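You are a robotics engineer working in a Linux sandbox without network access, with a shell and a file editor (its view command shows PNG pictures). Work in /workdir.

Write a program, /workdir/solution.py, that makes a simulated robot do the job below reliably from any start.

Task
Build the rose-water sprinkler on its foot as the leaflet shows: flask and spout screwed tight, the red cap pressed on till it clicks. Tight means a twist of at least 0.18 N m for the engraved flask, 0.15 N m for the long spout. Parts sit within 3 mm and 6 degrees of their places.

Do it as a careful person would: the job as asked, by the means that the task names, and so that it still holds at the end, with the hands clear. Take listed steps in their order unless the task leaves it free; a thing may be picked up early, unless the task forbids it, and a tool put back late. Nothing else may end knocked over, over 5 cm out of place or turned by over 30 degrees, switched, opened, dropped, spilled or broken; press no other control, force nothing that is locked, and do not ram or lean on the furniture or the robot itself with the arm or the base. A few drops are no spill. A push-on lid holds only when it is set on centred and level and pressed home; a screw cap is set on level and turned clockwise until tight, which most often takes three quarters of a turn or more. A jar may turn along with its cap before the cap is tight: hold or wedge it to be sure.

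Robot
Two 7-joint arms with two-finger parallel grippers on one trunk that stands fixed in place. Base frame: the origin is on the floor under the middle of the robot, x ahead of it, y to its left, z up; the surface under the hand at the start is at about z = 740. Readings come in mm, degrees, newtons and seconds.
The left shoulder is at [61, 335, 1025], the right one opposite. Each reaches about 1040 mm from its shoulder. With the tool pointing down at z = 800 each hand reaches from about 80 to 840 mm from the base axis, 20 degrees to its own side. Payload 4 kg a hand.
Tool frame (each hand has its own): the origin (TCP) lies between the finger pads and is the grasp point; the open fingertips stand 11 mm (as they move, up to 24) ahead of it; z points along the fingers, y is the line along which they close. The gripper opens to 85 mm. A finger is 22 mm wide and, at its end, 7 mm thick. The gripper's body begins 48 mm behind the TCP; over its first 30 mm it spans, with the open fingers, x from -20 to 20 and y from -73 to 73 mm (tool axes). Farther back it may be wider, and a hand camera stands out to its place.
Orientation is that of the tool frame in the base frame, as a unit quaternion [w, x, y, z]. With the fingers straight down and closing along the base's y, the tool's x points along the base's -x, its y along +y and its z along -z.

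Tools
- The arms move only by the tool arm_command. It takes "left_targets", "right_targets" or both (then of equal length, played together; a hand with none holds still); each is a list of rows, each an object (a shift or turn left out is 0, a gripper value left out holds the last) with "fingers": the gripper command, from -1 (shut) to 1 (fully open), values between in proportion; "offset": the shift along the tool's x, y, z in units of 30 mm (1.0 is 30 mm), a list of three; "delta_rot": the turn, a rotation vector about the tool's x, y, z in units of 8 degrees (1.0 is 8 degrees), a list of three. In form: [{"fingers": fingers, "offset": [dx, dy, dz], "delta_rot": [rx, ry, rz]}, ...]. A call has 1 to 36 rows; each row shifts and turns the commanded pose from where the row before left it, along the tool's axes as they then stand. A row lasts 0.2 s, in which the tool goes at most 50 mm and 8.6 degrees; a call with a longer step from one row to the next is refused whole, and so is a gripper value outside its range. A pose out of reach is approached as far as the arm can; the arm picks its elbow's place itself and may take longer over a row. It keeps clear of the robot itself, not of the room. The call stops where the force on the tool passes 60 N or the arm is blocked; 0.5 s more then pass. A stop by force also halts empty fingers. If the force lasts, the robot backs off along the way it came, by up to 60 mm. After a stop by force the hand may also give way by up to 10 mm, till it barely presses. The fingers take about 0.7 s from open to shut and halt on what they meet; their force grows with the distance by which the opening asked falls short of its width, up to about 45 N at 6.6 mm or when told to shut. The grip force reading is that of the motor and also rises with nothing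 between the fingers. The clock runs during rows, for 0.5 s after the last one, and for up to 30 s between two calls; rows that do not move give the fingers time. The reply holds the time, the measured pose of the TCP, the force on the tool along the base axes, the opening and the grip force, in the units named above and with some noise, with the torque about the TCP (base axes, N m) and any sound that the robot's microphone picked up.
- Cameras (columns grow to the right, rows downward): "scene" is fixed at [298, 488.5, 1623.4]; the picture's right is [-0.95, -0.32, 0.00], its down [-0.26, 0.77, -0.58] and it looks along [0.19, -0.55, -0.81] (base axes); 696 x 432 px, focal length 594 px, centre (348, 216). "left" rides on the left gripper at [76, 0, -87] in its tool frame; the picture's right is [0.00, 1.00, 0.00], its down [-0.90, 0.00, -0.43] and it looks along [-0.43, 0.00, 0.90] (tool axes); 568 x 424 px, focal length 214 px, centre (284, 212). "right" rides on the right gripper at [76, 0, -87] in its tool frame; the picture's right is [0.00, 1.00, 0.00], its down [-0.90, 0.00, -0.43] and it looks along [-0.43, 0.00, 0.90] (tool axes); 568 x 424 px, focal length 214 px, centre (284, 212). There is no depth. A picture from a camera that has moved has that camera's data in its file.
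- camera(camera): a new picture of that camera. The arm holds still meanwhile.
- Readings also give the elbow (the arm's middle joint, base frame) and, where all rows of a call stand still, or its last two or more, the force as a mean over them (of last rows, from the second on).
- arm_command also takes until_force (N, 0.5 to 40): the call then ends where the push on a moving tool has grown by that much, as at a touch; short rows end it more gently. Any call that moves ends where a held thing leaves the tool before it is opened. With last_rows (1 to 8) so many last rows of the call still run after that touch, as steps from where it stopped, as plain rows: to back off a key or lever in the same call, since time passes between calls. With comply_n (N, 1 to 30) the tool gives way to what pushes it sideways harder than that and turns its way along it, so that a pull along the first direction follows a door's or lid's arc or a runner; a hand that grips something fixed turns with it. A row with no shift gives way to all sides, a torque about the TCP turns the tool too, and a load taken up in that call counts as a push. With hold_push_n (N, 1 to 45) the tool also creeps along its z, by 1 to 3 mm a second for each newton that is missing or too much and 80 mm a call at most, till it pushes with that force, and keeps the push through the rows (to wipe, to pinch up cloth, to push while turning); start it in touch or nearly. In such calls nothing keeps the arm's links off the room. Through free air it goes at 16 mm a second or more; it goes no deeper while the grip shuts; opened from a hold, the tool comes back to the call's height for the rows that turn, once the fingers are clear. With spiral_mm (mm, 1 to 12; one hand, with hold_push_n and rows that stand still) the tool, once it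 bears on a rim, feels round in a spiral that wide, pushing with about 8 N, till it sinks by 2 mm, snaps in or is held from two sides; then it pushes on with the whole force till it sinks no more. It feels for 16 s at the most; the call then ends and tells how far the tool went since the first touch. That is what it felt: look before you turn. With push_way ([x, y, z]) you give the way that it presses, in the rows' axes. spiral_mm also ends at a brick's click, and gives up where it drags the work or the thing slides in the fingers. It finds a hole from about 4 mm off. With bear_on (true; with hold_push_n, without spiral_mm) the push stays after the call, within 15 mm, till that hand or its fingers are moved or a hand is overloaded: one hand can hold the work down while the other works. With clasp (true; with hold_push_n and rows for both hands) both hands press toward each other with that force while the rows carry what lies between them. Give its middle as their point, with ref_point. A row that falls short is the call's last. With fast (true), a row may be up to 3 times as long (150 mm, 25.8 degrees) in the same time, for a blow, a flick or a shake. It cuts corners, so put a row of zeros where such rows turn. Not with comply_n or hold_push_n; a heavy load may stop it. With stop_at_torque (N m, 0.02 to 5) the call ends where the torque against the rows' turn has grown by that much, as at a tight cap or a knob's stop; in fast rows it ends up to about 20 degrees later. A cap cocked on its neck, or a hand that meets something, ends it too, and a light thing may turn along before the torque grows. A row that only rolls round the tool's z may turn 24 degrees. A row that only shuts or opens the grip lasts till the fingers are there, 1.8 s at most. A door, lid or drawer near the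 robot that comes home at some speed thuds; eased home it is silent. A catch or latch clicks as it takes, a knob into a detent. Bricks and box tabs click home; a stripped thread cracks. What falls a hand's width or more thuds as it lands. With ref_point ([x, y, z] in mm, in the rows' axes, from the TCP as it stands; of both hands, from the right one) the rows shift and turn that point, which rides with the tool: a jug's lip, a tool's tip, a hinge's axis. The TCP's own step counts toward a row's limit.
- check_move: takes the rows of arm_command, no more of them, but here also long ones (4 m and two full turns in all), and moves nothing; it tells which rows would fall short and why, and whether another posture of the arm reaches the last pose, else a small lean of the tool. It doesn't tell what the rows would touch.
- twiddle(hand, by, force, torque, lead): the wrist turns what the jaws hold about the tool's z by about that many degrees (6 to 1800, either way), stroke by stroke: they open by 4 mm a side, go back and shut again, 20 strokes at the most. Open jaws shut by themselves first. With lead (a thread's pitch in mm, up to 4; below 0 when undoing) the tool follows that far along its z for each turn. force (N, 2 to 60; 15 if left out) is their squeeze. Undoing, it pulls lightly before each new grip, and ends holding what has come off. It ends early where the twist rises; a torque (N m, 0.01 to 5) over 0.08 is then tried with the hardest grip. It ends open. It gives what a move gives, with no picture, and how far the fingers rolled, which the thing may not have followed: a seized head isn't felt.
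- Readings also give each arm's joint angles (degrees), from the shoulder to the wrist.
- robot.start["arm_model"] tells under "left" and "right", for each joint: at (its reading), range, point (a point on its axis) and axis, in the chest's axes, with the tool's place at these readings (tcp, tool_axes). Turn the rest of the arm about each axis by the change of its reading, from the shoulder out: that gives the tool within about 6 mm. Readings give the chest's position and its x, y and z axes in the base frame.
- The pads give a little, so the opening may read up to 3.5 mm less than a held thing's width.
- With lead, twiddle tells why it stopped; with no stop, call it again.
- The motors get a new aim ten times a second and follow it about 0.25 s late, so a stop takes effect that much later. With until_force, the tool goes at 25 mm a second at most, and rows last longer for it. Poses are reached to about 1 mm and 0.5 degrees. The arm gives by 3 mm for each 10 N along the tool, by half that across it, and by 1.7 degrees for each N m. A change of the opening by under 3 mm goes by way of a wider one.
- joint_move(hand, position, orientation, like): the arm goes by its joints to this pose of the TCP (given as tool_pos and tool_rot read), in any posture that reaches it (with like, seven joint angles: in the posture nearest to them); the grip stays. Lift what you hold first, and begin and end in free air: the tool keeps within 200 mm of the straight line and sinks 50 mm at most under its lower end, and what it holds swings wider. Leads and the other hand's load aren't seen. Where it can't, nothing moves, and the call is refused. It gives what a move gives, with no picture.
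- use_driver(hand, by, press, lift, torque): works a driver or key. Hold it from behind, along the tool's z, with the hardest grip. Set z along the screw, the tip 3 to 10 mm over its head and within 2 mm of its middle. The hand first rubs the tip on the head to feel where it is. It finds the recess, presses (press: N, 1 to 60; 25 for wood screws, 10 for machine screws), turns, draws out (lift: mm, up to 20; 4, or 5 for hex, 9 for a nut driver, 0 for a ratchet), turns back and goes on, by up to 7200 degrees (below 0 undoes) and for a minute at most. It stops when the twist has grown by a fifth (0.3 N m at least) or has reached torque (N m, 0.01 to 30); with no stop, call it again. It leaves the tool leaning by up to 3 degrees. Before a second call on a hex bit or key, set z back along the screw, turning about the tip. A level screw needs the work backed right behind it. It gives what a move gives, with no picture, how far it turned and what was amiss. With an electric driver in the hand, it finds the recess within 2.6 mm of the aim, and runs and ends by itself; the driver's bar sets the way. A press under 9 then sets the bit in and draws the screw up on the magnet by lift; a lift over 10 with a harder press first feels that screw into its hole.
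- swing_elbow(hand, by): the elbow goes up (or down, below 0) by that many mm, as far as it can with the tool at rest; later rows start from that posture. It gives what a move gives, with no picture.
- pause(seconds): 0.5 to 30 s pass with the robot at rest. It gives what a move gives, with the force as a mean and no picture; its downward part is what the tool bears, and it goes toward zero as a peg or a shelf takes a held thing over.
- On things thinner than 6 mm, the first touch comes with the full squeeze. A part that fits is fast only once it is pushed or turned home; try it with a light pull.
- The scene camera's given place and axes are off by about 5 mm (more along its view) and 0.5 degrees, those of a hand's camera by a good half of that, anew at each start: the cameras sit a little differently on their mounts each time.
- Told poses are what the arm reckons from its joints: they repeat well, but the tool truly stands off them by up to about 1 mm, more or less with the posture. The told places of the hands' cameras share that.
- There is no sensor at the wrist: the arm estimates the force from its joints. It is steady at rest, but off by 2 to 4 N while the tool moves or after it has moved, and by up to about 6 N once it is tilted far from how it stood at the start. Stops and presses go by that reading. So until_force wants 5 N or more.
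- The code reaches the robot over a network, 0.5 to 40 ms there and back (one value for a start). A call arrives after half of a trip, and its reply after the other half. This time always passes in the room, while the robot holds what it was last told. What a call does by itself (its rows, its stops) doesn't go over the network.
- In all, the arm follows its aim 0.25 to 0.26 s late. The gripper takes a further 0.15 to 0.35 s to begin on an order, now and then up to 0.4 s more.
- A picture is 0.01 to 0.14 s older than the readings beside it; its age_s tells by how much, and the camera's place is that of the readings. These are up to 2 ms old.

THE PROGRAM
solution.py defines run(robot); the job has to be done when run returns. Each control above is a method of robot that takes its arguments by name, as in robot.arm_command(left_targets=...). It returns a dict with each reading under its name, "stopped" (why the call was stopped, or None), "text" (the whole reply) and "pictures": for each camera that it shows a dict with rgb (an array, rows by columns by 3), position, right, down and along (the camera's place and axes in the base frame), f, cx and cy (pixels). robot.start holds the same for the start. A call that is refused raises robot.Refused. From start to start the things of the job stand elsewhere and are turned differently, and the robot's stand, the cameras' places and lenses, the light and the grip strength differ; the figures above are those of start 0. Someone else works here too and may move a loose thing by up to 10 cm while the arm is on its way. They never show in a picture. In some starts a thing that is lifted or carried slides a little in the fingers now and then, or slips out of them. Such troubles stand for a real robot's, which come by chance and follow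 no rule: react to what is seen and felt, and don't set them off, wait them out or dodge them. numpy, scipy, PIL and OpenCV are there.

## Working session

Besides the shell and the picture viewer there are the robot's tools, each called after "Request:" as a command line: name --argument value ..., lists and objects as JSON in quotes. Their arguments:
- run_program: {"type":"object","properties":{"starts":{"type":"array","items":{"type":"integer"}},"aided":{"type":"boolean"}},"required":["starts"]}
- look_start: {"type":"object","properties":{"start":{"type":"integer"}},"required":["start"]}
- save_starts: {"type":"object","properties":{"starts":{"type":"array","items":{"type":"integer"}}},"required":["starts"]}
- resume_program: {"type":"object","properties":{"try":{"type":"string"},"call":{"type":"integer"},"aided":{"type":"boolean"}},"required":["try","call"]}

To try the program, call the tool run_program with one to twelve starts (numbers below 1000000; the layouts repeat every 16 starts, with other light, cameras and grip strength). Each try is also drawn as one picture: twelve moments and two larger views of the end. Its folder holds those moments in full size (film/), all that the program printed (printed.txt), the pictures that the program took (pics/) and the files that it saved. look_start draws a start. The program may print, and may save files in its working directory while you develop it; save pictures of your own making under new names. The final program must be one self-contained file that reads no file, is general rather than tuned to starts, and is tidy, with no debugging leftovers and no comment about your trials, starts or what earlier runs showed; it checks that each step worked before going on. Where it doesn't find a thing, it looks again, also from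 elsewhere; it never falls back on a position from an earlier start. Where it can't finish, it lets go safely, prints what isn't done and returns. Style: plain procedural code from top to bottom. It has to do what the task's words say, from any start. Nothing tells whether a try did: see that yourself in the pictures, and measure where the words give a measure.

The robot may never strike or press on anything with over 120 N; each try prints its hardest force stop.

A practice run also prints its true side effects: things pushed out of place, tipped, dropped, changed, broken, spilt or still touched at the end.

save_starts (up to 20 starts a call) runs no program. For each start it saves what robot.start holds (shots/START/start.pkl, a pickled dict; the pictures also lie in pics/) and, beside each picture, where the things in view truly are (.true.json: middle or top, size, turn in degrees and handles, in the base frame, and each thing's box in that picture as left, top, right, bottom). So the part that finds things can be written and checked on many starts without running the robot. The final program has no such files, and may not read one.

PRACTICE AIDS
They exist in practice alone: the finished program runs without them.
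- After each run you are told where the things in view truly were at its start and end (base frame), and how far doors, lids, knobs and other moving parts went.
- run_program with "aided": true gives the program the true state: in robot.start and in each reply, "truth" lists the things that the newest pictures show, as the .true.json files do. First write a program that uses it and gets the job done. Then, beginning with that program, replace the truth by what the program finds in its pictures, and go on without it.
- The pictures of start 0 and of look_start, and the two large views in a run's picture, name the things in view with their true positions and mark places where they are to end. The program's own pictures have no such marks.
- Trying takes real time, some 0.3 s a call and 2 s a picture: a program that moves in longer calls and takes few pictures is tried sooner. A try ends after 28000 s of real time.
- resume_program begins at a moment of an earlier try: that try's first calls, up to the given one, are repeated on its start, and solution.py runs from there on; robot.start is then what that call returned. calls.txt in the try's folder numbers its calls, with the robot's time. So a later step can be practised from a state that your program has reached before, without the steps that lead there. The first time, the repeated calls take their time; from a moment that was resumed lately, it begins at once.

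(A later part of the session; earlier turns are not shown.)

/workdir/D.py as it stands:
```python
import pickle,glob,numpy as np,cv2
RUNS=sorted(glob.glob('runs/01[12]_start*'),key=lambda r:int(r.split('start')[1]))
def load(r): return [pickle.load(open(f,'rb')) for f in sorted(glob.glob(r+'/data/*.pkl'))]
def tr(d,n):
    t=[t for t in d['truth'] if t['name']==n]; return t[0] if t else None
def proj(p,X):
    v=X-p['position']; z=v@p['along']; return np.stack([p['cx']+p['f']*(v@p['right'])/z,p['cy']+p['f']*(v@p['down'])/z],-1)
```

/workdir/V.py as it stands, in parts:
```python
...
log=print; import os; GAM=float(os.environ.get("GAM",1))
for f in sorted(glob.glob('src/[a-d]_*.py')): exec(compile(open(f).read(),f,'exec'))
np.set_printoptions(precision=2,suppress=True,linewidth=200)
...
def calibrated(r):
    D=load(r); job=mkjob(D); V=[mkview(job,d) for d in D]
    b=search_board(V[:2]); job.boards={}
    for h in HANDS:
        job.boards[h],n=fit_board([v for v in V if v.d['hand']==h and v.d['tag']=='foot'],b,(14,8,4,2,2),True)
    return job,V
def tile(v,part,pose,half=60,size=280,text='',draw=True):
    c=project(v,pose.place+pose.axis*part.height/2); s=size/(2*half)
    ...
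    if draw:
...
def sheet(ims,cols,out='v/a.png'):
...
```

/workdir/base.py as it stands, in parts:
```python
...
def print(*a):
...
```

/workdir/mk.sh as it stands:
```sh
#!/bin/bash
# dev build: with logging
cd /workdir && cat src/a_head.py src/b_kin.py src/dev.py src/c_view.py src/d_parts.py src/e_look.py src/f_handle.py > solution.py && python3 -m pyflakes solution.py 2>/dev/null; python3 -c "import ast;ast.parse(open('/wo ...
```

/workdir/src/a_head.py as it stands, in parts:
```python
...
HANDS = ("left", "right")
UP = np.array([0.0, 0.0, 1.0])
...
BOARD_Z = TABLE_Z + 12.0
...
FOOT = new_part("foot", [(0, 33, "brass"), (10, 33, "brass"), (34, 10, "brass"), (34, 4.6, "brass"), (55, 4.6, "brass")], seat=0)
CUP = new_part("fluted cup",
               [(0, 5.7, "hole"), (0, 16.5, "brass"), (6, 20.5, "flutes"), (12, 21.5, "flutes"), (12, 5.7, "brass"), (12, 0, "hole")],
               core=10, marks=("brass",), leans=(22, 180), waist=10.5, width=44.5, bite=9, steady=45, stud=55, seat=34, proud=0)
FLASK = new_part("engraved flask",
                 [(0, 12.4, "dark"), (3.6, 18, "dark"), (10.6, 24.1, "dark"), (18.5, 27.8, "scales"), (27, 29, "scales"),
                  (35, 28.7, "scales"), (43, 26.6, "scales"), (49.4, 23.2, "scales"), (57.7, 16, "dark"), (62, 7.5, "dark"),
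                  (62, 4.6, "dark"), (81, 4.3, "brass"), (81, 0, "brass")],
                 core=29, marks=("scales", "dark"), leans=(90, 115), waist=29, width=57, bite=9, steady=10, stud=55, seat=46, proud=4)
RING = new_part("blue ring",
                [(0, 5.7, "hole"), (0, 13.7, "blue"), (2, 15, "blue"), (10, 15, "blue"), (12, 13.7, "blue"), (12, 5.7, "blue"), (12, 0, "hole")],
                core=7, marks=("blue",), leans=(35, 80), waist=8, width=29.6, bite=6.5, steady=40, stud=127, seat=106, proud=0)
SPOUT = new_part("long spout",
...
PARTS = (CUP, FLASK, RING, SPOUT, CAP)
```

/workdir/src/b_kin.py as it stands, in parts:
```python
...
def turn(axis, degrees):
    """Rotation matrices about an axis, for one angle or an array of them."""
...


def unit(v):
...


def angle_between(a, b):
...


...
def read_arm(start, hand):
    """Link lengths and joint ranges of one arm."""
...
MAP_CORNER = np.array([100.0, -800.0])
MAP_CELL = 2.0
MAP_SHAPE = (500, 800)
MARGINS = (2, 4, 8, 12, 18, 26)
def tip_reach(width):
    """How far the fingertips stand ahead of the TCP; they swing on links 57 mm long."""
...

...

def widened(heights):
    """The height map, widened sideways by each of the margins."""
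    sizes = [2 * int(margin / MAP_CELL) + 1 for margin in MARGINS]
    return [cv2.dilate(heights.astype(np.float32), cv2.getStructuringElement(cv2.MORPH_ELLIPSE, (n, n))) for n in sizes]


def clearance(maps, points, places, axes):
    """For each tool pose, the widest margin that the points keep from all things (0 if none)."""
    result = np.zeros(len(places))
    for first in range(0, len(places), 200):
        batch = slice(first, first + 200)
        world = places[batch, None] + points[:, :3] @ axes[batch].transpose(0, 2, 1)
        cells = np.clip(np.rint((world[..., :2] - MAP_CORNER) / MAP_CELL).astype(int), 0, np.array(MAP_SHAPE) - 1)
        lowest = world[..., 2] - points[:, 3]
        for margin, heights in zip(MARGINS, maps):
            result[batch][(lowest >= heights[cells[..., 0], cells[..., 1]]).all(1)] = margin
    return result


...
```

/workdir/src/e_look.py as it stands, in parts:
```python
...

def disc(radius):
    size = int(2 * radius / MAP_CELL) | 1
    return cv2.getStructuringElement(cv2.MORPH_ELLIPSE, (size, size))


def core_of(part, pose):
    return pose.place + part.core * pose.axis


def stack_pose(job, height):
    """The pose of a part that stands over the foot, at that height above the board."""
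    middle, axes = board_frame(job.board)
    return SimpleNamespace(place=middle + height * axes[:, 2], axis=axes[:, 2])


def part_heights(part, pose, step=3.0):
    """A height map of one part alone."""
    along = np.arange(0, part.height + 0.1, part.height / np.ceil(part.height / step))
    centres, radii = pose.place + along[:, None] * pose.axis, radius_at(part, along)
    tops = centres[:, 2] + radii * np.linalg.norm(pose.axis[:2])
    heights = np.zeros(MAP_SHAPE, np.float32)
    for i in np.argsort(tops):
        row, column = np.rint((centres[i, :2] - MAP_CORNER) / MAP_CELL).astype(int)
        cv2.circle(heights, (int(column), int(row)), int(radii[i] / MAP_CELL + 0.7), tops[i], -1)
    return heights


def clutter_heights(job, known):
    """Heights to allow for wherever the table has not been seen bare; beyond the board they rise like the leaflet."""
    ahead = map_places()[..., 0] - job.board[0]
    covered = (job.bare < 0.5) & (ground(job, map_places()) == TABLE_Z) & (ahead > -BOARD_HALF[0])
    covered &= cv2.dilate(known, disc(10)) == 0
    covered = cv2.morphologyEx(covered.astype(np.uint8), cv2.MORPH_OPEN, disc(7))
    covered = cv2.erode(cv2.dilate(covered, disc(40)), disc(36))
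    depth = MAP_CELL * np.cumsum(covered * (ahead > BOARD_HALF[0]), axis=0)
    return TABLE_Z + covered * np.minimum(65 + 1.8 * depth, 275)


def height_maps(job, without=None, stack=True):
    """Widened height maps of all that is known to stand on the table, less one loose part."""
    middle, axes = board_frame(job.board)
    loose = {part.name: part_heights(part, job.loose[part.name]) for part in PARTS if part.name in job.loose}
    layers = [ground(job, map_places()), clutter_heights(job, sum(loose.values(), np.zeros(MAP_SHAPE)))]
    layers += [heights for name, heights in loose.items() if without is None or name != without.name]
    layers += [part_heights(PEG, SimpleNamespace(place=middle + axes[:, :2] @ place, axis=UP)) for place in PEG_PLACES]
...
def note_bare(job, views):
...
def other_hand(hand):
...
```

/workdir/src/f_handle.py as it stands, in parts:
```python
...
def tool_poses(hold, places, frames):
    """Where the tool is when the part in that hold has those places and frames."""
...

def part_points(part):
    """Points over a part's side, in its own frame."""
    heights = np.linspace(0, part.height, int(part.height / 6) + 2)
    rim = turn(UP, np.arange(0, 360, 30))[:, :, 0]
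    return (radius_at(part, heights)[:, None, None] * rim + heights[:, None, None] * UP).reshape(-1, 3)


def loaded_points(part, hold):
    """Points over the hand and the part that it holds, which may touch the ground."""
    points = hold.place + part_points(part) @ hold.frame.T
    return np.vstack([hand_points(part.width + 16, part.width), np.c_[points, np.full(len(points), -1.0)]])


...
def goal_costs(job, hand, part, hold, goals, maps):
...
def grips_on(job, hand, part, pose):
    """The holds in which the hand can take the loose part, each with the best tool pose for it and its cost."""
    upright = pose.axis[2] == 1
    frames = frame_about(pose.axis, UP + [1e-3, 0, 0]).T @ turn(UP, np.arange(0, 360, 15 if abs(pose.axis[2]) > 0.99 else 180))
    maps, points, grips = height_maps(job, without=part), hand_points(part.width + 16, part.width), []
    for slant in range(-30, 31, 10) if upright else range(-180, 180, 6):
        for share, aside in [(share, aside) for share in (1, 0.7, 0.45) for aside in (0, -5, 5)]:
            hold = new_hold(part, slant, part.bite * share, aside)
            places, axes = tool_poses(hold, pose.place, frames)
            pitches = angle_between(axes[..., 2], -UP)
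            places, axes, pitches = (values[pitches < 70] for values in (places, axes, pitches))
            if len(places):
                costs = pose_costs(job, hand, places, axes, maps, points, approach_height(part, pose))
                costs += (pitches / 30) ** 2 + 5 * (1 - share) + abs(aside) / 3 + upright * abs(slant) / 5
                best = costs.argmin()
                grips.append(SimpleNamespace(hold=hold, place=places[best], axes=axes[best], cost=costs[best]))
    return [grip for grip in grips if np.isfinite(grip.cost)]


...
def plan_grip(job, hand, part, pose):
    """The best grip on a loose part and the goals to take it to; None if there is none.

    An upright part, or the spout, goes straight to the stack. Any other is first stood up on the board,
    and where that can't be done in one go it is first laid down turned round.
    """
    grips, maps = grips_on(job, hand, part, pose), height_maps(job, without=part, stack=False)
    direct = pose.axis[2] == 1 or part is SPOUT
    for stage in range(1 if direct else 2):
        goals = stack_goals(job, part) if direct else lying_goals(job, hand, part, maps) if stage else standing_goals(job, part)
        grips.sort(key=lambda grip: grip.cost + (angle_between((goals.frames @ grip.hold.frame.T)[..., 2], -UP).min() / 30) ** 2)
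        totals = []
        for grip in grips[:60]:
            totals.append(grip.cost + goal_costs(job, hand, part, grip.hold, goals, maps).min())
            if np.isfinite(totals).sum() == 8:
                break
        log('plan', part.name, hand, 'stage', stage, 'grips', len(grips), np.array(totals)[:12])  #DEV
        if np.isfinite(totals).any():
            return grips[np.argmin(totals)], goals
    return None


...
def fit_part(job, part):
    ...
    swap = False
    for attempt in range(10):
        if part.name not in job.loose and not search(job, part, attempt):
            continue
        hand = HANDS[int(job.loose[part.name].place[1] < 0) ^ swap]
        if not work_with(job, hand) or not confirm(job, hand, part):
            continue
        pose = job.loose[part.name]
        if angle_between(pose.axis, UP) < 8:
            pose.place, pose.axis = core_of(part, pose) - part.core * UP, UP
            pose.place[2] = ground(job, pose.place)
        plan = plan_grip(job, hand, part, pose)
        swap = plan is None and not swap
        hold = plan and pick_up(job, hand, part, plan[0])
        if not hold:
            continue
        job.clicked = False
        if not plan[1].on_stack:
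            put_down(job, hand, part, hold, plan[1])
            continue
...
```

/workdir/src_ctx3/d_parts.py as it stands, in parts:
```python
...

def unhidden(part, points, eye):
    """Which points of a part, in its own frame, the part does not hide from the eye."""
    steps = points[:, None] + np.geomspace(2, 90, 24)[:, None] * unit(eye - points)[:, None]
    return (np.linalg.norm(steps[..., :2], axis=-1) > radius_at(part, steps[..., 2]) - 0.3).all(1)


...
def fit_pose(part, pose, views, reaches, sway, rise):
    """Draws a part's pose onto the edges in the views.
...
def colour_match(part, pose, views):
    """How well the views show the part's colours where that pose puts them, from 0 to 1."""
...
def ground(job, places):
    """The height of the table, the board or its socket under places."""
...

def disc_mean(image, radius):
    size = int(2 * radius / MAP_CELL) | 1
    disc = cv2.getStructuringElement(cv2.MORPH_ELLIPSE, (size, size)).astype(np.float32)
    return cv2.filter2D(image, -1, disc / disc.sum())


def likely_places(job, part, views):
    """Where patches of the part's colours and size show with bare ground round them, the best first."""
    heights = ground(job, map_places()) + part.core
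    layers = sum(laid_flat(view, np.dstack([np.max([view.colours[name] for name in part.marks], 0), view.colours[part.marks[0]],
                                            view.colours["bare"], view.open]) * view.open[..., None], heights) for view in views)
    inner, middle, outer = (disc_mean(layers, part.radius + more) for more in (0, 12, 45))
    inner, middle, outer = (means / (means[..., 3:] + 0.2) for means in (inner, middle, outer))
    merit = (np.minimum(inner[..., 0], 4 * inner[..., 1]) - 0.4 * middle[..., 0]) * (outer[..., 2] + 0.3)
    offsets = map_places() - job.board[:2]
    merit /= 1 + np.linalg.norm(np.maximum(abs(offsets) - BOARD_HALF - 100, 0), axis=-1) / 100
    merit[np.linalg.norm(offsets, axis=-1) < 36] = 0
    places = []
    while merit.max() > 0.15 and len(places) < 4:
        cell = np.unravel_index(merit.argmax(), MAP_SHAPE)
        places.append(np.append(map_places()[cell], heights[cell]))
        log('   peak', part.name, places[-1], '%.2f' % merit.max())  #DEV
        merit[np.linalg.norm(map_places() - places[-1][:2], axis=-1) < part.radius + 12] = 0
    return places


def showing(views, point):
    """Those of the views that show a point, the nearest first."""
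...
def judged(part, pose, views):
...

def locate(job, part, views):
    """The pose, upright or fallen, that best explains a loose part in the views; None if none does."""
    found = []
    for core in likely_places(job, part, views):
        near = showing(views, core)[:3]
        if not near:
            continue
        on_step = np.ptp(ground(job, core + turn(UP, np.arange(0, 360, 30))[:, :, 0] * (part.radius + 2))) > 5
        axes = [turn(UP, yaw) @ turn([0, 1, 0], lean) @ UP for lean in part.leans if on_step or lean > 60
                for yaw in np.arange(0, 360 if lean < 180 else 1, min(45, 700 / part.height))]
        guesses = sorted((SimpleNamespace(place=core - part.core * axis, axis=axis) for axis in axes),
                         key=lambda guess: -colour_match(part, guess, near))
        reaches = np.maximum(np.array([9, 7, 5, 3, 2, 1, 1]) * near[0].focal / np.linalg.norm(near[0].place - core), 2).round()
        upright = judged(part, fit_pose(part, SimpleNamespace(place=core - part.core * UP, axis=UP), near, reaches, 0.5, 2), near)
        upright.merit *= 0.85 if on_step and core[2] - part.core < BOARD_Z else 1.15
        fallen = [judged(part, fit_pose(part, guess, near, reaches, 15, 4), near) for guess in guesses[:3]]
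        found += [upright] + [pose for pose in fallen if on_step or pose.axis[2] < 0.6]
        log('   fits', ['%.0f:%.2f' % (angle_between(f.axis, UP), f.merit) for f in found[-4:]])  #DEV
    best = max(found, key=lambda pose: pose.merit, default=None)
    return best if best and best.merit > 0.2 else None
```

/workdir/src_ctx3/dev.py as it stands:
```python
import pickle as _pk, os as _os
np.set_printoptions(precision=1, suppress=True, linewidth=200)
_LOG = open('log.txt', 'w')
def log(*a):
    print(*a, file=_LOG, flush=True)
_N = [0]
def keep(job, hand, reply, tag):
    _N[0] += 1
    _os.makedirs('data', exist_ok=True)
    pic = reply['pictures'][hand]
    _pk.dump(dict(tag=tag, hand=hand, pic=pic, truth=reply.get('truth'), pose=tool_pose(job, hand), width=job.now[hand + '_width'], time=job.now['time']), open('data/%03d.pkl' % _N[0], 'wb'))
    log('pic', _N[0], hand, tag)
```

```bash
cd /workdir && sed -i "s#src/\[a-d\]_\*.py#src/[a-z]_*.py#" V.py && cat > t9.py <<'E'
exec(open('V.py').read())
import time
log=lambda *a:None
st=pickle.load(open('shots/0/start.pkl','rb'))
def setup(r):
    job,V=calibrated(r); job.board=job.boards['left']
    job.arms={h:read_arm(st,h) for h in HANDS}; job.now=st; job.bare=np.zeros(MAP_SHAPE,np.float32); job.loose={}; job.built=[FOOT]
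    note_bare(job,V)
    for part in PARTS:
        vs=[v for v in V if v.d['tag']==part.name][:2]
        job.board=job.boards[vs[0].d['hand']]
        p=locate(job,part,vs)
        if p is None or p.merit<.33: p=locate(job,part,[v for v in V if v.d['tag']==part.name][1:])
        if angle_between(p.axis,UP)<8:
            p.place,p.axis=core_of(part,p)-part.core*UP,UP; p.place[2]=ground(job,p.place)
        job.loose[part.name]=p
    return job
def tell(job,hand,part,pose):
    t=time.time(); plan=plan_grip(job,hand,part,pose)
    if plan is None: print('  ',part.name,hand,'NO PLAN',pose.place,angle_between(pose.axis,UP)); return None
    g,goals=plan
    c=goal_costs(job,hand,part,g.hold,goals,height_maps(job,without=part,stack=not goals.on_stack)); b=c.argmin()
    p,a=tool_poses(g.hold,goals.places[b],goals.frames[b])
    w=g.hold.place+part.waist*g.hold.frame[:,2]
    print('   %-14s %-5s tilt %3.0f pitch %2.0f bite %.1f aside %2.0f cost %.1f | %s lean %3.0f pitch %2.0f cost %.1f at %s  %.1fs'%(part.name,hand,angle_between(pose.axis,UP),angle_between(g.axes[:,2],-UP),tip_reach(part.width)-w[2],w[0],g.cost,'stack' if goals.on_stack else 'board',angle_between(goals.frames[b][:,2],UP),angle_between(a[:,2],-UP),c[b],goals.places[b].round(),time.time()-t),flush=True)
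    return goals.places[b],goals.frames[b],goals.on_stack
if __name__=='__main__':
  for r in RUNS[int(sys.argv[1])::2]:
    job=setup(r); print(r)
    for part in PARTS:
        for k in range(3):
            pose=job.loose[part.name]; hand=HANDS[int(pose.place[1]<0)]
            res=tell(job,hand,part,pose) or tell(job,other_hand(hand),part,pose)
            if res is None or res[2]: break
            ax=res[1][:,2]
            job.loose[part.name]=SimpleNamespace(place=res[0] if ax[2]<.6 else np.append(res[0][:2],BOARD_Z),axis=ax if ax[2]<.6 else UP)
        del job.loose[part.name]; job.built.append(part)
E
export OMP_NUM_THREADS=1; (python3 t9.py 0 > /tmp/o0 2>&1 & python3 t9.py 1 > /tmp/o1 2>&1; wait); cat /tmp/o0 /tmp/o1
```

```text
runs/012_start16
   fluted cup     right tilt   0 pitch  0 bite 9.0 aside  0 cost 2.2 | stack lean   0 pitch  0 cost 2.1 at [515. -21. 786.]  0.9s
   engraved flask left  tilt   0 pitch  0 bite 9.0 aside  0 cost 2.0 | stack lean   0 pitch  0 cost 1.7 at [515. -21. 798.]  0.9s
   blue ring      left  tilt   0 pitch  0 bite 6.5 aside  0 cost 2.3 | stack lean   0 pitch  0 cost 1.7 at [515. -21. 858.]  0.9s
   long spout     right tilt   0 pitch  0 bite 14.0 aside  0 cost 1.9 | stack lean   0 pitch  0 cost 2.0 at [515. -21. 870.]  0.9s
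   red cap        left  tilt   0 pitch  0 bite 8.0 aside  0 cost 2.0 | stack lean   0 pitch  0 cost 1.7 at [515. -21. 970.]  0.9s
runs/011_start18
   fluted cup     left  tilt   0 pitch  0 bite 9.0 aside  0 cost 1.8 | stack lean   0 pitch  0 cost 1.7 at [514.  29. 786.]  0.9s
   engraved flask left  tilt  85 pitch 11 bite 9.0 aside  0 cost 2.1 | board lean 115 pitch 19 cost 4.1 at [424. 102. 794.]  2.4s
   engraved flask left  tilt 115 pitch 55 bite 9.0 aside  0 cost 5.2 | board lean   5 pitch 55 cost 7.9 at [446. 241. 752.]  3.1s
   engraved flask left  tilt   0 pitch  0 bite 9.0 aside  0 cost 2.2 | stack lean   0 pitch  0 cost 1.7 at [514.  29. 798.]  0.9s
   blue ring      right tilt   0 pitch  0 bite 6.5 aside  0 cost 1.9 | stack lean   0 pitch  0 cost 2.1 at [514.  29. 858.]  0.9s
   long spout     right tilt   0 pitch  0 bite 14.0 aside  0 cost 2.0 | stack lean   0 pitch  0 cost 2.1 at [514.  29. 870.]  0.9s
   red cap        right tilt  87 pitch 27 bite 5.6 aside  0 cost 5.4 | board lean  15 pitch 45 cost 6.3 at [ 446. -123.  755.]  3.0s
   red cap        right tilt   0 pitch  0 bite 8.0 aside  0 cost 2.1 | stack lean   0 pitch  0 cost 2.2 at [514.  30. 970.]  0.9s
runs/012_start20
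   fluted cup     right tilt   0 pitch  0 bite 9.0 aside  0 cost 3.6 | stack lean   0 pitch  0 cost 2.1 at [415. -69. 786.]  0.8s
   engraved flask left  tilt   0 pitch  0 bite 9.0 aside  0 cost 1.8 | stack lean   0 pitch  0 cost 1.9 at [415. -69. 798.]  0.8s
   blue ring      right tilt   0 pitch  0 bite 6.5 aside  0 cost 2.1 | stack lean   0 pitch  0 cost 2.0 at [415. -69. 858.]  0.9s
   long spout     right tilt   0 pitch  0 bite 14.0 aside  0 cost 2.0 | stack lean   0 pitch  0 cost 1.9 at [415. -69. 870.]  0.9s
   red cap        right tilt  87 pitch  9 bite 8.0 aside -5 cost 4.3 | board lean  15 pitch 63 cost 9.2 at [ 348. -282.  754.]  2.7s
   red cap        right tilt   0 pitch  0 bite 8.0 aside  0 cost 4.7 | stack lean   0 pitch  0 cost 2.0 at [415. -69. 970.]  0.7s
runs/012_start22
   fluted cup     left  tilt   0 pitch  0 bite 9.0 aside  0 cost 1.9 | stack lean   0 pitch  0 cost 1.9 at [564. -70. 786.]  0.8s
   engraved flask right tilt   0 pitch 10 bite 9.0 aside  0 cost 4.4 | stack lean   0 pitch 10 cost 2.2 at [564. -70. 798.]  0.7s
   blue ring      right tilt   0 pitch  0 bite 6.5 aside  0 cost 4.4 | stack lean   0 pitch  0 cost 2.0 at [564. -70. 858.]  0.7s
   long spout     right tilt   0 pitch  0 bite 14.0 aside  0 cost 1.9 | stack lean   0 pitch  0 cost 2.0 at [564. -70. 870.]  0.7s
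   red cap        right tilt   0 pitch  0 bite 8.0 aside  0 cost 2.7 | stack lean   0 pitch  0 cost 2.0 at [564. -70. 970.]  0.7s
runs/011_start24
   fluted cup     left  tilt   0 pitch  0 bite 9.0 aside  0 cost 2.6 | stack lean   0 pitch  0 cost 1.8 at [466. -68. 786.]  0.7s
   engraved flask left  tilt 118 pitch 32 bite 6.3 aside  0 cost 8.1 | board lean 115 pitch 35 cost 6.8 at [490. 116. 794.]  1.8s
   engraved flask left  tilt 115 pitch 61 bite 9.0 aside  0 cost 6.7 | board lean   0 pitch 54 cost 6.8 at [395. 142. 752.]  2.5s
   engraved flask left  tilt   0 pitch  0 bite 9.0 aside  0 cost 2.3 | stack lean   0 pitch  0 cost 1.8 at [466. -68. 798.]  0.7s
   blue ring      right tilt  38 pitch 10 bite 6.5 aside -5 cost 10.4 | board lean  20 pitch 28 cost 3.8 at [ 538. -280.  756.]  2.2s
   blue ring      right tilt   0 pitch  0 bite 6.5 aside  0 cost 2.3 | stack lean   0 pitch  0 cost 2.0 at [466. -68. 858.]  0.8s
   long spout     right tilt   0 pitch  0 bite 14.0 aside  0 cost 1.9 | stack lean   0 pitch  0 cost 1.9 at [466. -68. 870.]  0.8s
   red cap        left  tilt   0 pitch  0 bite 8.0 aside  0 cost 3.0 | stack lean   0 pitch  0 cost 1.7 at [466. -68. 970.]  0.8s
runs/012_start28
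   fluted cup left NO PLAN [706.18  75.93 740.64] 15.312641887048583
   fluted cup right NO PLAN [706.18  75.93 740.64] 15.312641887048583
   engraved flask right tilt   0 pitch  0 bite 9.0 aside  0 cost 2.4 | stack lean   0 pitch  0 cost 2.0 at [565. -71. 798.]  0.7s
   blue ring      right tilt   0 pitch  0 bite 6.5 aside  0 cost 2.1 | stack lean   0 pitch  0 cost 2.0 at [565. -70. 858.]  0.8s
   long spout     right tilt   0 pitch  0 bite 14.0 aside  0 cost 1.9 | stack lean   0 pitch  0 cost 2.0 at [565. -70. 870.]  0.8s
   red cap        right tilt   0 pitch  0 bite 8.0 aside  0 cost 2.5 | stack lean   0 pitch  0 cost 2.0 at [565. -70. 970.]  0.8s
runs/012_start30
   fluted cup     left  tilt   0 pitch  0 bite 9.0 aside  0 cost 2.9 | stack lean   0 pitch  0 cost 1.8 at [463.  30. 786.]  0.8s
   engraved flask left  tilt   0 pitch  0 bite 9.0 aside  0 cost 2.2 | stack lean   0 pitch  0 cost 1.8 at [463.  30. 798.]  0.7s
   blue ring      right tilt   0 pitch  0 bite 6.5 aside  0 cost 2.2 | stack lean   0 pitch  0 cost 2.1 at [463.  30. 858.]  0.7s
   long spout     right tilt   0 pitch  0 bite 14.0 aside  0 cost 2.0 | stack lean   0 pitch  0 cost 2.1 at [463.  30. 870.]  0.8s
   red cap        right tilt   0 pitch 20 bite 8.0 aside  5 cost 13.6 | stack lean   0 pitch 20 cost 2.6 at [463.  31. 970.]  0.7s
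runs/012_start17
   fluted cup     left  tilt   0 pitch  0 bite 9.0 aside  0 cost 5.3 | stack lean   0 pitch  0 cost 1.9 at [413.  81. 786.]  0.8s
   engraved flask right tilt   0 pitch  0 bite 9.0 aside  0 cost 2.9 | stack lean   0 pitch  0 cost 2.3 at [413.  81. 798.]  0.9s
   blue ring      right tilt   0 pitch  0 bite 6.5 aside  0 cost 4.6 | stack lean   0 pitch  0 cost 2.3 at [413.  81. 858.]  0.9s
   long spout     right tilt   0 pitch  0 bite 14.0 aside  0 cost 2.1 | stack lean   0 pitch  0 cost 2.2 at [413.  81. 870.]  0.9s
   red cap        right tilt   0 pitch  0 bite 8.0 aside  0 cost 3.6 | stack lean   0 pitch  0 cost 2.3 at [413.  81. 970.]  0.9s
runs/012_start19
   fluted cup     right tilt   0 pitch  0 bite 9.0 aside  0 cost 2.2 | stack lean   0 pitch  0 cost 2.2 at [464.  32. 786.]  0.9s
   engraved flask left  tilt   0 pitch  0 bite 9.0 aside  0 cost 2.8 | stack lean   0 pitch  0 cost 1.8 at [464.  32. 798.]  0.9s
   blue ring      left  tilt   0 pitch  0 bite 6.5 aside  0 cost 3.9 | stack lean   0 pitch  0 cost 1.7 at [464.  32. 858.]  0.9s
   long spout     right tilt   0 pitch  0 bite 14.0 aside  0 cost 2.0 | stack lean   0 pitch  0 cost 2.1 at [464.  32. 870.]  0.9s
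   red cap        right tilt   0 pitch  0 bite 8.0 aside  0 cost 3.1 | stack lean   0 pitch  0 cost 2.1 at [464.  32. 970.]  0.9s
runs/012_start21
   fluted cup     left  tilt   0 pitch  0 bite 9.0 aside  0 cost 3.5 | stack lean   0 pitch  0 cost 1.8 at [465.  81. 786.]  0.9s
   engraved flask left  tilt 101 pitch 13 bite 9.0 aside  0 cost 2.1 | board lean 115 pitch  1 cost 4.6 at [490. 266. 794.]  2.5s
   engraved flask left  tilt 115 pitch 67 bite 9.0 aside  0 cost 7.5 | board lean   0 pitch 48 cost 5.6 at [395. 291. 752.]  3.3s
   engraved flask left  tilt   0 pitch  0 bite 9.0 aside  0 cost 3.3 | stack lean   0 pitch  0 cost 1.8 at [465.  81. 798.]  0.8s
   blue ring      right tilt   0 pitch  0 bite 6.5 aside  0 cost 4.2 | stack lean   0 pitch  0 cost 2.2 at [465.  81. 858.]  0.8s
   long spout     right tilt   0 pitch  0 bite 14.0 aside  0 cost 2.0 | stack lean   0 pitch  0 cost 2.2 at [465.  81. 870.]  0.8s
   red cap        right tilt   0 pitch  0 bite 8.0 aside  0 cost 2.0 | stack lean   0 pitch  0 cost 2.3 at [465.  81. 970.]  0.8s
runs/012_start23
   fluted cup     left  tilt   0 pitch  0 bite 9.0 aside  0 cost 1.8 | stack lean   0 pitch  0 cost 1.8 at [514. -69. 786.]  0.8s
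   engraved flask right tilt  98 pitch  2 bite 9.0 aside  0 cost 4.3 | board lean 115 pitch 19 cost 4.8 at [ 432. -256.  793.]  2.0s
   engraved flask right tilt 115 pitch 61 bite 9.0 aside  0 cost 6.6 | board lean   0 pitch 54 cost 6.9 at [ 445. -279.  751.]  2.7s
   engraved flask right tilt   0 pitch  0 bite 9.0 aside  0 cost 2.3 | stack lean   0 pitch  0 cost 2.0 at [514. -69. 798.]  0.7s
   blue ring      right tilt   0 pitch  0 bite 6.5 aside  0 cost 2.8 | stack lean   0 pitch  0 cost 1.9 at [514. -69. 858.]  0.7s
   long spout     right tilt   0 pitch  0 bite 14.0 aside  0 cost 1.9 | stack lean   0 pitch  0 cost 1.9 at [514. -69. 870.]  0.7s
   red cap        right tilt   0 pitch  0 bite 8.0 aside  0 cost 2.8 | stack lean   0 pitch  0 cost 1.9 at [513. -69. 970.]  0.7s
runs/012_start27
   fluted cup     right tilt   0 pitch  0 bite 9.0 aside  0 cost 3.3 | stack lean   0 pitch  0 cost 2.1 at [465. -71. 786.]  0.8s
   engraved flask left  tilt   0 pitch  0 bite 9.0 aside  0 cost 2.5 | stack lean   0 pitch  0 cost 1.8 at [465. -71. 798.]  0.7s
   blue ring      right tilt   0 pitch  0 bite 6.5 aside  0 cost 3.0 | stack lean   0 pitch  0 cost 2.0 at [465. -71. 858.]  0.8s
   long spout     right tilt   0 pitch  0 bite 14.0 aside  0 cost 1.9 | stack lean   0 pitch  0 cost 1.9 at [465. -71. 870.]  0.7s
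   red cap        right tilt  88 pitch 40 bite 5.6 aside  0 cost 7.3 | board lean   8 pitch 41 cost 4.8 at [ 496. -282.  754.]  3.4s
   red cap        right tilt   0 pitch  0 bite 8.0 aside  0 cost 2.0 | stack lean   0 pitch  0 cost 1.9 at [465. -71. 970.]  0.7s
runs/012_start29
   fluted cup     right tilt   0 pitch  0 bite 9.0 aside  0 cost 2.5 | stack lean   0 pitch  0 cost 2.1 at [464. -70. 786.]  0.7s
   engraved flask left  tilt   0 pitch  0 bite 9.0 aside  0 cost 1.8 | stack lean   0 pitch  0 cost 1.8 at [464. -70. 798.]  0.8s
   blue ring      right tilt   0 pitch  0 bite 6.5 aside  0 cost 2.7 | stack lean   0 pitch  0 cost 2.0 at [464. -70. 858.]  0.7s
   long spout     right tilt   0 pitch  0 bite 14.0 aside  0 cost 1.9 | stack lean   0 pitch  0 cost 1.9 at [464. -70. 870.]  0.8s
   red cap        left  tilt   0 pitch  0 bite 8.0 aside  0 cost 2.1 | stack lean   0 pitch  0 cost 1.7 at [463. -70. 970.]  0.7s
runs/012_start31
   fluted cup     left  tilt   0 pitch  0 bite 9.0 aside  0 cost 2.1 | stack lean   0 pitch  0 cost 1.7 at [565.  31. 786.]  0.7s
   engraved flask left  tilt   0 pitch  0 bite 9.0 aside  0 cost 1.9 | stack lean   0 pitch  0 cost 1.7 at [565.  31. 798.]  0.7s
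   blue ring      right tilt   0 pitch  0 bite 6.5 aside  0 cost 2.6 | stack lean   0 pitch  0 cost 2.2 at [565.  31. 858.]  0.7s
   long spout     right tilt   0 pitch  0 bite 14.0 aside  0 cost 2.0 | stack lean   0 pitch  0 cost 2.2 at [565.  31. 870.]  0.7s
   red cap        right tilt   0 pitch  0 bite 8.0 aside  0 cost 5.0 | stack lean   0 pitch  0 cost 2.6 at [565.  31. 970.]  0.7s
```

```bash
cd /workdir && sed -i 's/15 if abs(pose.axis\[2\]) > 0.99 else 180/15 if abs(pose.axis[2]) > 0.7 else 180/' src/f_handle.py && cat > /tmp/t.py <<'E'
import sys; sys.argv=['','0']
__name__='x'
exec(open('t9.py').read())
for r in ['runs/012_start28','runs/011_start24']:
    job=setup(r)
    for part in (CUP,RING):
        for h in HANDS: tell(job,h,part,job.loose[part.name])
E
OMP_NUM_THREADS=1 python3 /tmp/t.py; ./mk.sh
```

```text
   fluted cup left NO PLAN [706.18  75.93 740.64] 15.312641887048583
   fluted cup right NO PLAN [706.18  75.93 740.64] 15.312641887048583
   blue ring      left  tilt   0 pitch 30 bite 4.6 aside -5 cost 12.6 | stack lean   0 pitch 30 cost 3.0 at [565. -70. 858.]  0.6s
   blue ring      right tilt   0 pitch  0 bite 6.5 aside  0 cost 2.1 | stack lean   0 pitch  0 cost 2.0 at [565. -70. 858.]  0.8s
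   fluted cup     left  tilt   0 pitch  0 bite 9.0 aside  0 cost 2.6 | stack lean   0 pitch  0 cost 1.8 at [466. -68. 786.]  0.8s
   fluted cup     right tilt   0 pitch 10 bite 6.3 aside  0 cost 6.1 | stack lean   0 pitch 10 cost 2.1 at [466. -68. 786.]  0.7s
   blue ring left NO PLAN [ 340.01 -298.16  745.12] 37.72066116829203
   blue ring      right tilt  38 pitch 10 bite 6.5 aside -5 cost 10.4 | board lean  20 pitch 28 cost 3.8 at [ 538. -280.  756.]  2.6s
1291 solution.py
```

```bash
cd /workdir && cat > /tmp/t.py <<'E'
import sys; sys.argv=['','0']
__name__='x'
exec(open('t9.py').read())
job=setup('runs/012_start28')
H=height_maps(job,without=CUP)[0]
im=cv2.applyColorMap(np.clip((H-735)*2.5,0,255).astype(np.uint8),cv2.COLORMAP_TURBO)
p=job.loose[CUP.name]; print(p)
c=((core_of(CUP,p)[:2]-MAP_CORNER)/2).astype(int); cv2.circle(im,(int(c[1]),int(c[0])),11,(255,255,255),1)
im=im[150:420,250:600][::-1,::-1]
job2,V=calibrated('runs/012_start28')
vs=[v for v in V if v.d['tag']==CUP.name]
a=cv2.resize(im,None,fx=2,fy=2,interpolation=0)
b=cv2.resize(vs[0].rgb[:,:,::-1],(724,540))
cv2.imwrite('v/a.png',np.hstack([a,b]))
E
OMP_NUM_THREADS=1 python3 /tmp/t.py
```

```text
namespace(place=array([706.18,  75.93, 740.64]), axis=array([-0.26,  0.01,  0.96]), support=np.float64(0.5771048837336352), merit=np.float64(0.5728094469419369))
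```

View /workdir/v/a.png

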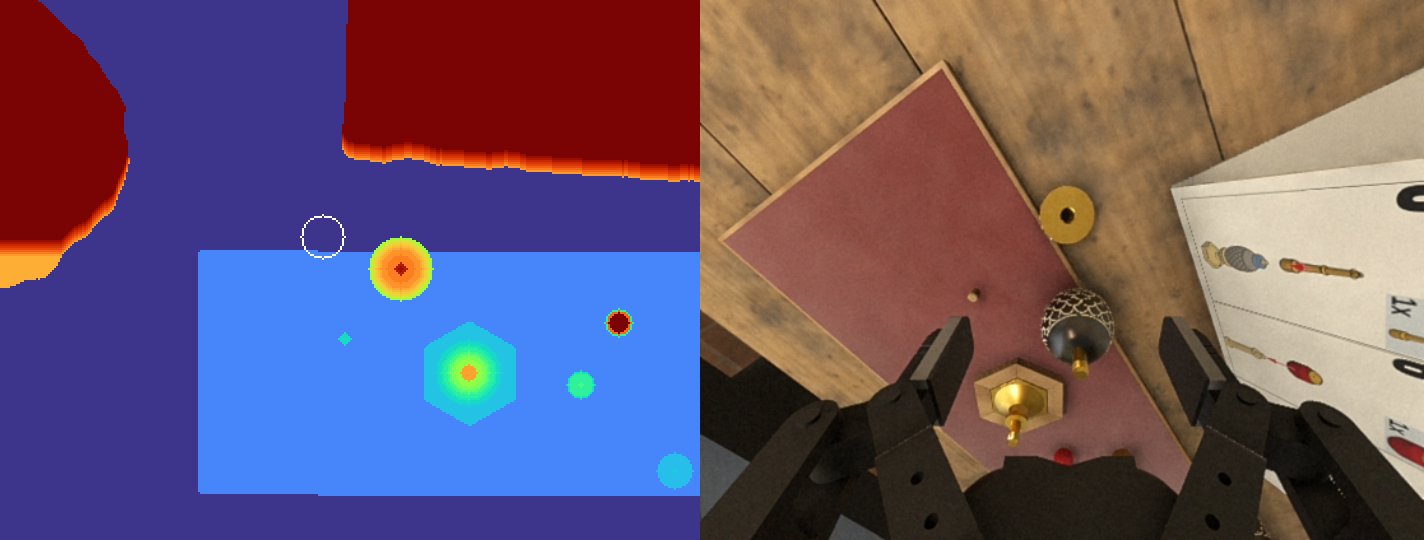

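```bash
cd /workdir && python3 - <<'E'
s=open('src/d_parts.py').read()
i=s.index('def locate(')
s=s[:i]+'''def core_of(part, pose):
    return pose.place + part.core * pose.axis


def rested(job, part, core):
    """How a part that is the right way up rests with its core over a place: flat, or leaning down a step."""
    around = turn(UP, np.arange(0, 360, 5))[:, :, 0]
    downhill = -unit((ground(job, core + around * (part.radius + 4)) - ground(job, core)) @ around)
    frames = turn(np.cross(UP, downhill), np.arange(0, 56, 2))
    points = (part_points(part, 1.0) - part.core * UP) @ frames.transpose(0, 2, 1)
    heights = (ground(job, core + points) - points[..., 2]).max(1)
    best = heights.argmin() if heights.min() < heights[0] - 0.8 else 0
    axis = frames[best, :, 2]
    return SimpleNamespace(place=np.append(core[:2], heights[best]) - part.core * axis, axis=axis)


def locate(job, part, views):
    """The pose, standing or fallen, that best explains a loose part in the views; None if none does."""
    found = []
    for core in likely_places(job, part, views):
        near = showing(views, core)[:3]
        if not near:
            continue
        reaches = np.maximum(np.array([9, 7, 5, 3, 2, 1, 1]) * near[0].focal / np.linalg.norm(near[0].place - core), 2).round()
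        standing = rested(job, part, core)
        for some in (reaches[:3], reaches[2:]):
            fitted = fit_pose(part, standing, near, some, 0.5, 2)
            standing = rested(job, part, core_of(part, fitted))
        standing.merit = 1.15 * judged(part, fitted, near).merit
        axes = [turn(UP, yaw) @ turn([0, 1, 0], lean) @ UP for lean in part.leans
                for yaw in np.arange(0, 360 if lean < 180 else 1, min(45, 700 / part.height))]
        guesses = sorted((SimpleNamespace(place=core - part.core * axis, axis=axis) for axis in axes),
                         key=lambda guess: -colour_match(part, guess, near))
        fallen = [judged(part, fit_pose(part, guess, near, reaches, 15, 4), near) for guess in guesses[:3]]
        found += [standing] + [pose for pose in fallen if pose.axis[2] < 0.6]
        log('   fits', ['%.0f:%.2f' % (angle_between(f.axis, UP), f.merit) for f in [standing] + fallen])  #DEV
    best = max(found, key=lambda pose: pose.merit, default=None)
    return best if best and best.merit > 0.2 else None
'''
s=s.replace('''def unhidden(''','''def part_points(part, step=9.0):
    """Points over a part's surface, in its own frame."""
    lengths = np.append(0, np.cumsum(np.linalg.norm(np.diff(part.profile, axis=0), axis=1)))
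    along = np.union1d(lengths, np.arange(0, lengths[-1], step))
    heights, radii = (np.interp(along, lengths, column)[:, None, None] for column in part.profile.T)
    return (radii * turn(UP, np.arange(0, 360, 15))[:, :, 0] + heights * UP).reshape(-1, 3)


def unhidden(''')
s=s.replace('''def disc_mean(image, radius):
    size = int(2 * radius / MAP_CELL) | 1
    disc = cv2.getStructuringElement(cv2.MORPH_ELLIPSE, (size, size)).astype(np.float32)
    return cv2.filter2D(image, -1, disc / disc.sum())


''','')
s=s.replace("inner, middle, outer = (disc_mean(layers, part.radius + more) for more in (0, 12, 45))","inner, middle, outer = (cv2.filter2D(layers, -1, area / area.sum()) for area in map(disc, part.radius + np.array([0, 12, 45])))")
open('src/d_parts.py','w').write(s)
s=open('src/e_look.py').read()
i=s.index('def disc('); j=s.index('def stack_pose')
s=s[:i]+s[j:]
open('src/e_look.py','w').write(s)
s=open('src/b_kin.py').read()
i=s.index('def widened('); j=s.index('def clearance')
s=s[:i]+'''def disc(radius):
    size = int(2 * radius / MAP_CELL) | 1
    return cv2.getStructuringElement(cv2.MORPH_ELLIPSE, (size, size))


def widened(heights):
    """The height map, widened sideways by each of the margins."""
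    return [cv2.dilate(heights.astype(np.float32), disc(margin)) for margin in MARGINS]


'''+s[j:]
open('src/b_kin.py','w').write(s)
s=open('src/f_handle.py').read()
i=s.index('def part_points('); j=s.index('def loaded_points')
s=s[:i]+s[j:]
s=s.replace('''        if angle_between(pose.axis, UP) < 8:
            pose.place, pose.axis = core_of(part, pose) - part.core * UP, UP
            pose.place[2] = ground(job, pose.place)
''','')
s=s.replace("upright = pose.axis[2] == 1","upright = pose.axis[2] > 0.99").replace("direct = pose.axis[2] == 1 or","direct = pose.axis[2] > 0.99 or")
open('src/f_handle.py','w').write(s)
s=open('src/a_head.py').read()
s=s.replace("leans=(22, 180)","leans=(180,)").replace("leans=(35, 80)","leans=(80,)")
open('src/a_head.py','w').write(s)
s=open('t9.py').read()
s=s.replace('''        if angle_between(p.axis,UP)<8:
            p.place,p.axis=core_of(part,p)-part.core*UP,UP; p.place[2]=ground(job,p.place)
''','')
open('t9.py','w').write(s)
E
cat t6.py; export OMP_NUM_THREADS=1; (python3 t6.py 0 > /tmp/o0 2>&1 & python3 t6.py 1 > /tmp/o1 2>&1; wait); cat /tmp/o0 /tmp/o1 | grep -v -E "peak|fits" | cut -c1-200 | head -150
```

```text
exec(open('V.py').read())
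import time
L=[]
log=lambda *a: L.append(' '.join(str(x) for x in a))
for r in RUNS[int(sys.argv[1])::2]:
    job,V=calibrated(r); job.board=job.boards['right']; s=r[-2:]
    for part in PARTS:
        close=[v for v in V if v.d['tag']==part.name][:2]
        for kind,vs in (('S',V[2:8]),('C',close)):
            t=[tr(v.d,part.name) for v in vs]; t=[x for x in t if x]
            L.clear(); t0=time.time(); p=locate(job,part,vs); dt=time.time()-t0
            if not t: s+=f" {kind}?"+('none' if p is None else '%.2f'%p.merit); continue
            moved=abs(np.array(t[0]['centre'])-t[-1]['centre']).max()>2; t=t[-1]
            if p is None: s+=f" {kind} NONE"; bad=True
            else:
                e=np.linalg.norm((p.place+p.axis*part.height/2-t['centre'])[:2]); a=angle_between(p.axis,UP)-t['tilt']
                s+=f" {part.name.split()[1][:3] if kind=='S' else ''} {e:.0f}/{a:.0f}/{p.merit:.2f}"; bad=e>6 or abs(a)>8
            if bad: print('BAD',r[-2:],kind,part.name,t['centre'],t['tilt'],'moved' if moved else '','%.1fs'%dt,'\n'+'\n'.join(L))
        s+=' |'
    print(s,flush=True)
16 cup 1/0/0.82  1/0/0.88 | fla 0/0/0.48  1/0/0.70 | rin 2/0/0.78  1/0/0.80 | spo 1/0/0.76  1/0/0.62 | cap 1/0/0.56  1/0/0.48 |
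18 cup 1/0/0.71  2/0/0.85 | fla 4/-0/0.28  2/-0/0.55 | rin 2/0/0.75  2/0/0.85 | spo 2/0/0.71  1/0/0.61 | cap 3/-2/0.69  2/-3/0.56 |
BAD 20 C fluted cup [390.0, -230.0, 758.0] 0 moved 0.5s 
20 cup 1/0/0.90  93/0/0.27 | fla 2/0/0.46  1/0/0.57 | rin 2/0/0.84  1/0/0.83 | spo 2/0/0.65  1/0/0.61 | cap 2/-3/0.78  1/-3/0.58 |
BAD 22 S engraved flask [711.0, -14.0, 781.0] 0  1.8s 
22 cup 0/0/0.72  2/0/0.77 | fla 422/0/0.30  1/0/0.62 | rin 0/0/0.90  0/0/0.90 | spo 0/0/0.53  0/0/0.66 | cap 1/0/0.55  0/0/0.42 |
24 cup 2/0/0.66  1/0/0.78 | fla 3/-2/0.41  2/0/0.58 | rin 1/-2/0.61  1/-0/0.76 | spo 1/0/0.65  1/0/0.69 | cap 1/0/0.64  2/0/0.53 |
28 cup 2/2/0.40  1/2/0.60 | fla 1/0/0.60  1/0/0.56 | rin 0/0/0.86  0/0/0.88 | spo 1/0/0.67  1/0/0.66 | cap 1/0/0.63  0/0/0.47 |
30 cup 2/0/0.80  1/0/0.70 | fla 2/0/0.61  1/0/0.48 | rin 1/0/0.53  2/0/0.84 | spo 2/0/0.72  2/0/0.64 | cap 2/0/0.89  2/0/0.67 |
BAD 17 C engraved flask [490.0, -18.0, 792.0] 0 moved 1.2s 
17 cup 2/0/0.77  1/0/0.90 | fla 1/0/0.67 C NONE | rin 1/0/0.92  2/0/0.87 | spo 1/0/0.65  2/0/0.67 | cap 1/0/0.74  2/0/0.54 |
19 cup 2/0/0.87  2/0/0.55 | fla 2/0/0.66  2/0/0.55 | rin 2/0/0.89  2/0/0.76 | spo 2/0/0.62  2/0/0.68 | cap 3/0/0.63  2/0/0.57 |
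21 cup 1/0/0.70  1/0/0.78 | fla 2/-3/0.41  3/-0/0.63 | rin 2/0/0.81  1/0/0.85 | spo 1/0/0.57  1/0/0.64 | cap 1/0/0.58  1/0/0.51 |
23 cup 2/0/0.66  2/0/0.94 | fla 2/-1/0.45  2/1/0.56 | rin 2/0/0.74  2/0/0.86 | spo 1/0/0.61  1/0/0.63 | cap 2/0/0.65  2/0/0.46 |
27 cup 1/0/0.81  1/0/0.88 | fla 1/0/0.47  1/0/0.77 | rin 1/0/0.78  1/0/0.83 | spo 1/0/0.61  1/0/0.62 | cap 1/-0/0.70  1/-2/0.73 |
29 cup 0/0/0.84  1/0/0.88 | fla 1/0/0.45  0/0/0.59 | rin 1/0/0.78  1/0/0.85 | spo 1/0/0.58  1/0/0.65 | cap 0/0/0.51  1/0/0.42 |
31 cup 1/0/0.66  2/0/0.75 | fla 1/0/0.66  2/0/0.58 | rin 1/0/0.72  1/0/0.84 | spo 0/0/0.47  1/0/0.59 | cap 1/0/0.85  1/0/0.41 |
```

```bash
cd /workdir && grep -A10 "BAD 22" /tmp/o0 | cut -c1-200; cat > /tmp/t.py <<'E'
exec(open('V.py').read())
job,V=calibrated('runs/012_start22'); job.board=job.boards['right']
vs=V[2:8]
cs=likely_places(job,FLASK,vs)
ims=[]
for c in cs:
    near=showing(vs,c)[:3]
    p=rested(job,FLASK,c); print(c,p)
    reaches = np.maximum(np.array([9, 7, 5, 3, 2, 1, 1]) * near[0].focal / np.linalg.norm(near[0].place - c), 2).round()
    for some in (reaches[:3], reaches[2:]):
        f=fit_pose(FLASK,p,near,some,.5,2); p=rested(job,FLASK,core_of(FLASK,f)); print('  ',f,p)
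    ims+=[tile(v,FLASK,f,45) for v in near]+[tile(near[0],FLASK,f,45)*0]*(3-len(near))
sheet(ims,6)
E
OMP_NUM_THREADS=1 python3 /tmp/t.py
```

```text
BAD 22 S engraved flask [711.0, -14.0, 781.0] 0  1.8s 
   peak engraved flask [704. -16. 769.] 0.64
   peak engraved flask [ 622. -418.  769.] 0.44
   peak engraved flask [ 708. -434.  769.] 0.42
   peak engraved flask [ 698. -394.  769.] 0.32
   fits ['48:0.13', '117:0.11', '121:0.13', '121:0.11']
   fits ['0:0.13', '113:0.02', '112:0.02', '116:0.03']
   fits ['0:0.30', '113:0.09', '117:0.08', '113:0.10']
   fits ['0:0.01', '97:0.05', '91:0.02', '95:0.04']
22 cup 0/0/0.72  2/0/0.77 | fla 422/0/0.30  1/0/0.62 | rin 0/0/0.90  0/0/0.90 | spo 0/0/0.53  0/0/0.66 | cap 1/0/0.55  0/0/0.42 |
24 cup 2/0/0.66  1/0/0.78 | fla 3/-2/0.41  2/0/0.58 | rin 1/-2/0.61  1/-0/0.76 | spo 1/0/0.65  1/0/0.69 | cap 1/0/0.64  2/0/0.53 |
   peak engraved flask [704. -16. 769.] 0.64
   peak engraved flask [ 622. -418.  769.] 0.44
   peak engraved flask [ 708. -434.  769.] 0.42
   peak engraved flask [ 698. -394.  769.] 0.32
[704. -16. 769.] namespace(place=array([684.6 , -16.  , 751.83]), axis=array([0.67, 0.  , 0.74]))
   namespace(place=array([685.78, -14.07, 751.95]), axis=array([ 0.67, -0.  ,  0.74]), support=np.float64(0.1851500961179006)) namespace(place=array([684.32, -14.07, 752.  ]), axis=array([0.72, 0.  , 0.69]))
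   namespace(place=array([685.18, -14.05, 751.87]), axis=array([ 0.72, -0.  ,  0.69]), support=np.float64(0.21725177304211957)) namespace(place=array([684.49, -14.05, 751.81]), axis=array([0.74, 0.  , 0.67]))
[ 622. -418.  769.] namespace(place=array([ 622., -418.,  740.]), axis=array([0., 0., 1.]))
   namespace(place=array([ 624.39, -427.16,  739.94]), axis=array([ 0., -0.,  1.]), support=np.float64(0.24122778080500207)) namespace(place=array([ 624.39, -427.16,  740.  ]), axis=array([0., 0., 1.]))
   namespace(place=array([ 623.68, -427.19,  739.93]), axis=array([ 0., -0.,  1.]), support=np.float64(0.25418100063242693)) namespace(place=array([ 623.68, -427.2 ,  740.  ]), axis=array([0., 0., 1.]))
[ 708. -434.  769.] namespace(place=array([ 708., -434.,  740.]), axis=array([0., 0., 1.]))
   namespace(place=array([ 711.37, -436.2 ,  739.99]), axis=array([ 0., -0.,  1.]), support=np.float64(0.47809946177682805)) namespace(place=array([ 711.37, -436.2 ,  740.  ]), axis=array([0., 0., 1.]))
   namespace(place=array([ 711.36, -436.23,  739.97]), axis=array([ 0., -0.,  1.]), support=np.float64(0.48339178476332206)) namespace(place=array([ 711.37, -436.23,  740.  ]), axis=array([0., 0., 1.]))
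[ 698. -394.  769.] namespace(place=array([ 698., -394.,  740.]), axis=array([0., 0., 1.]))
   namespace(place=array([ 697.05, -393.86,  740.06]), axis=array([0., 0., 1.]), support=np.float64(0.09510972071224803)) namespace(place=array([ 697.05, -393.86,  740.  ]), axis=array([0., 0., 1.]))
   namespace(place=array([ 697.15, -393.83,  740.  ]), axis=array([-0.,  0.,  1.]), support=np.float64(0.0937556628913057)) namespace(place=array([ 697.15, -393.83,  740.  ]), axis=array([0., 0., 1.]))
```

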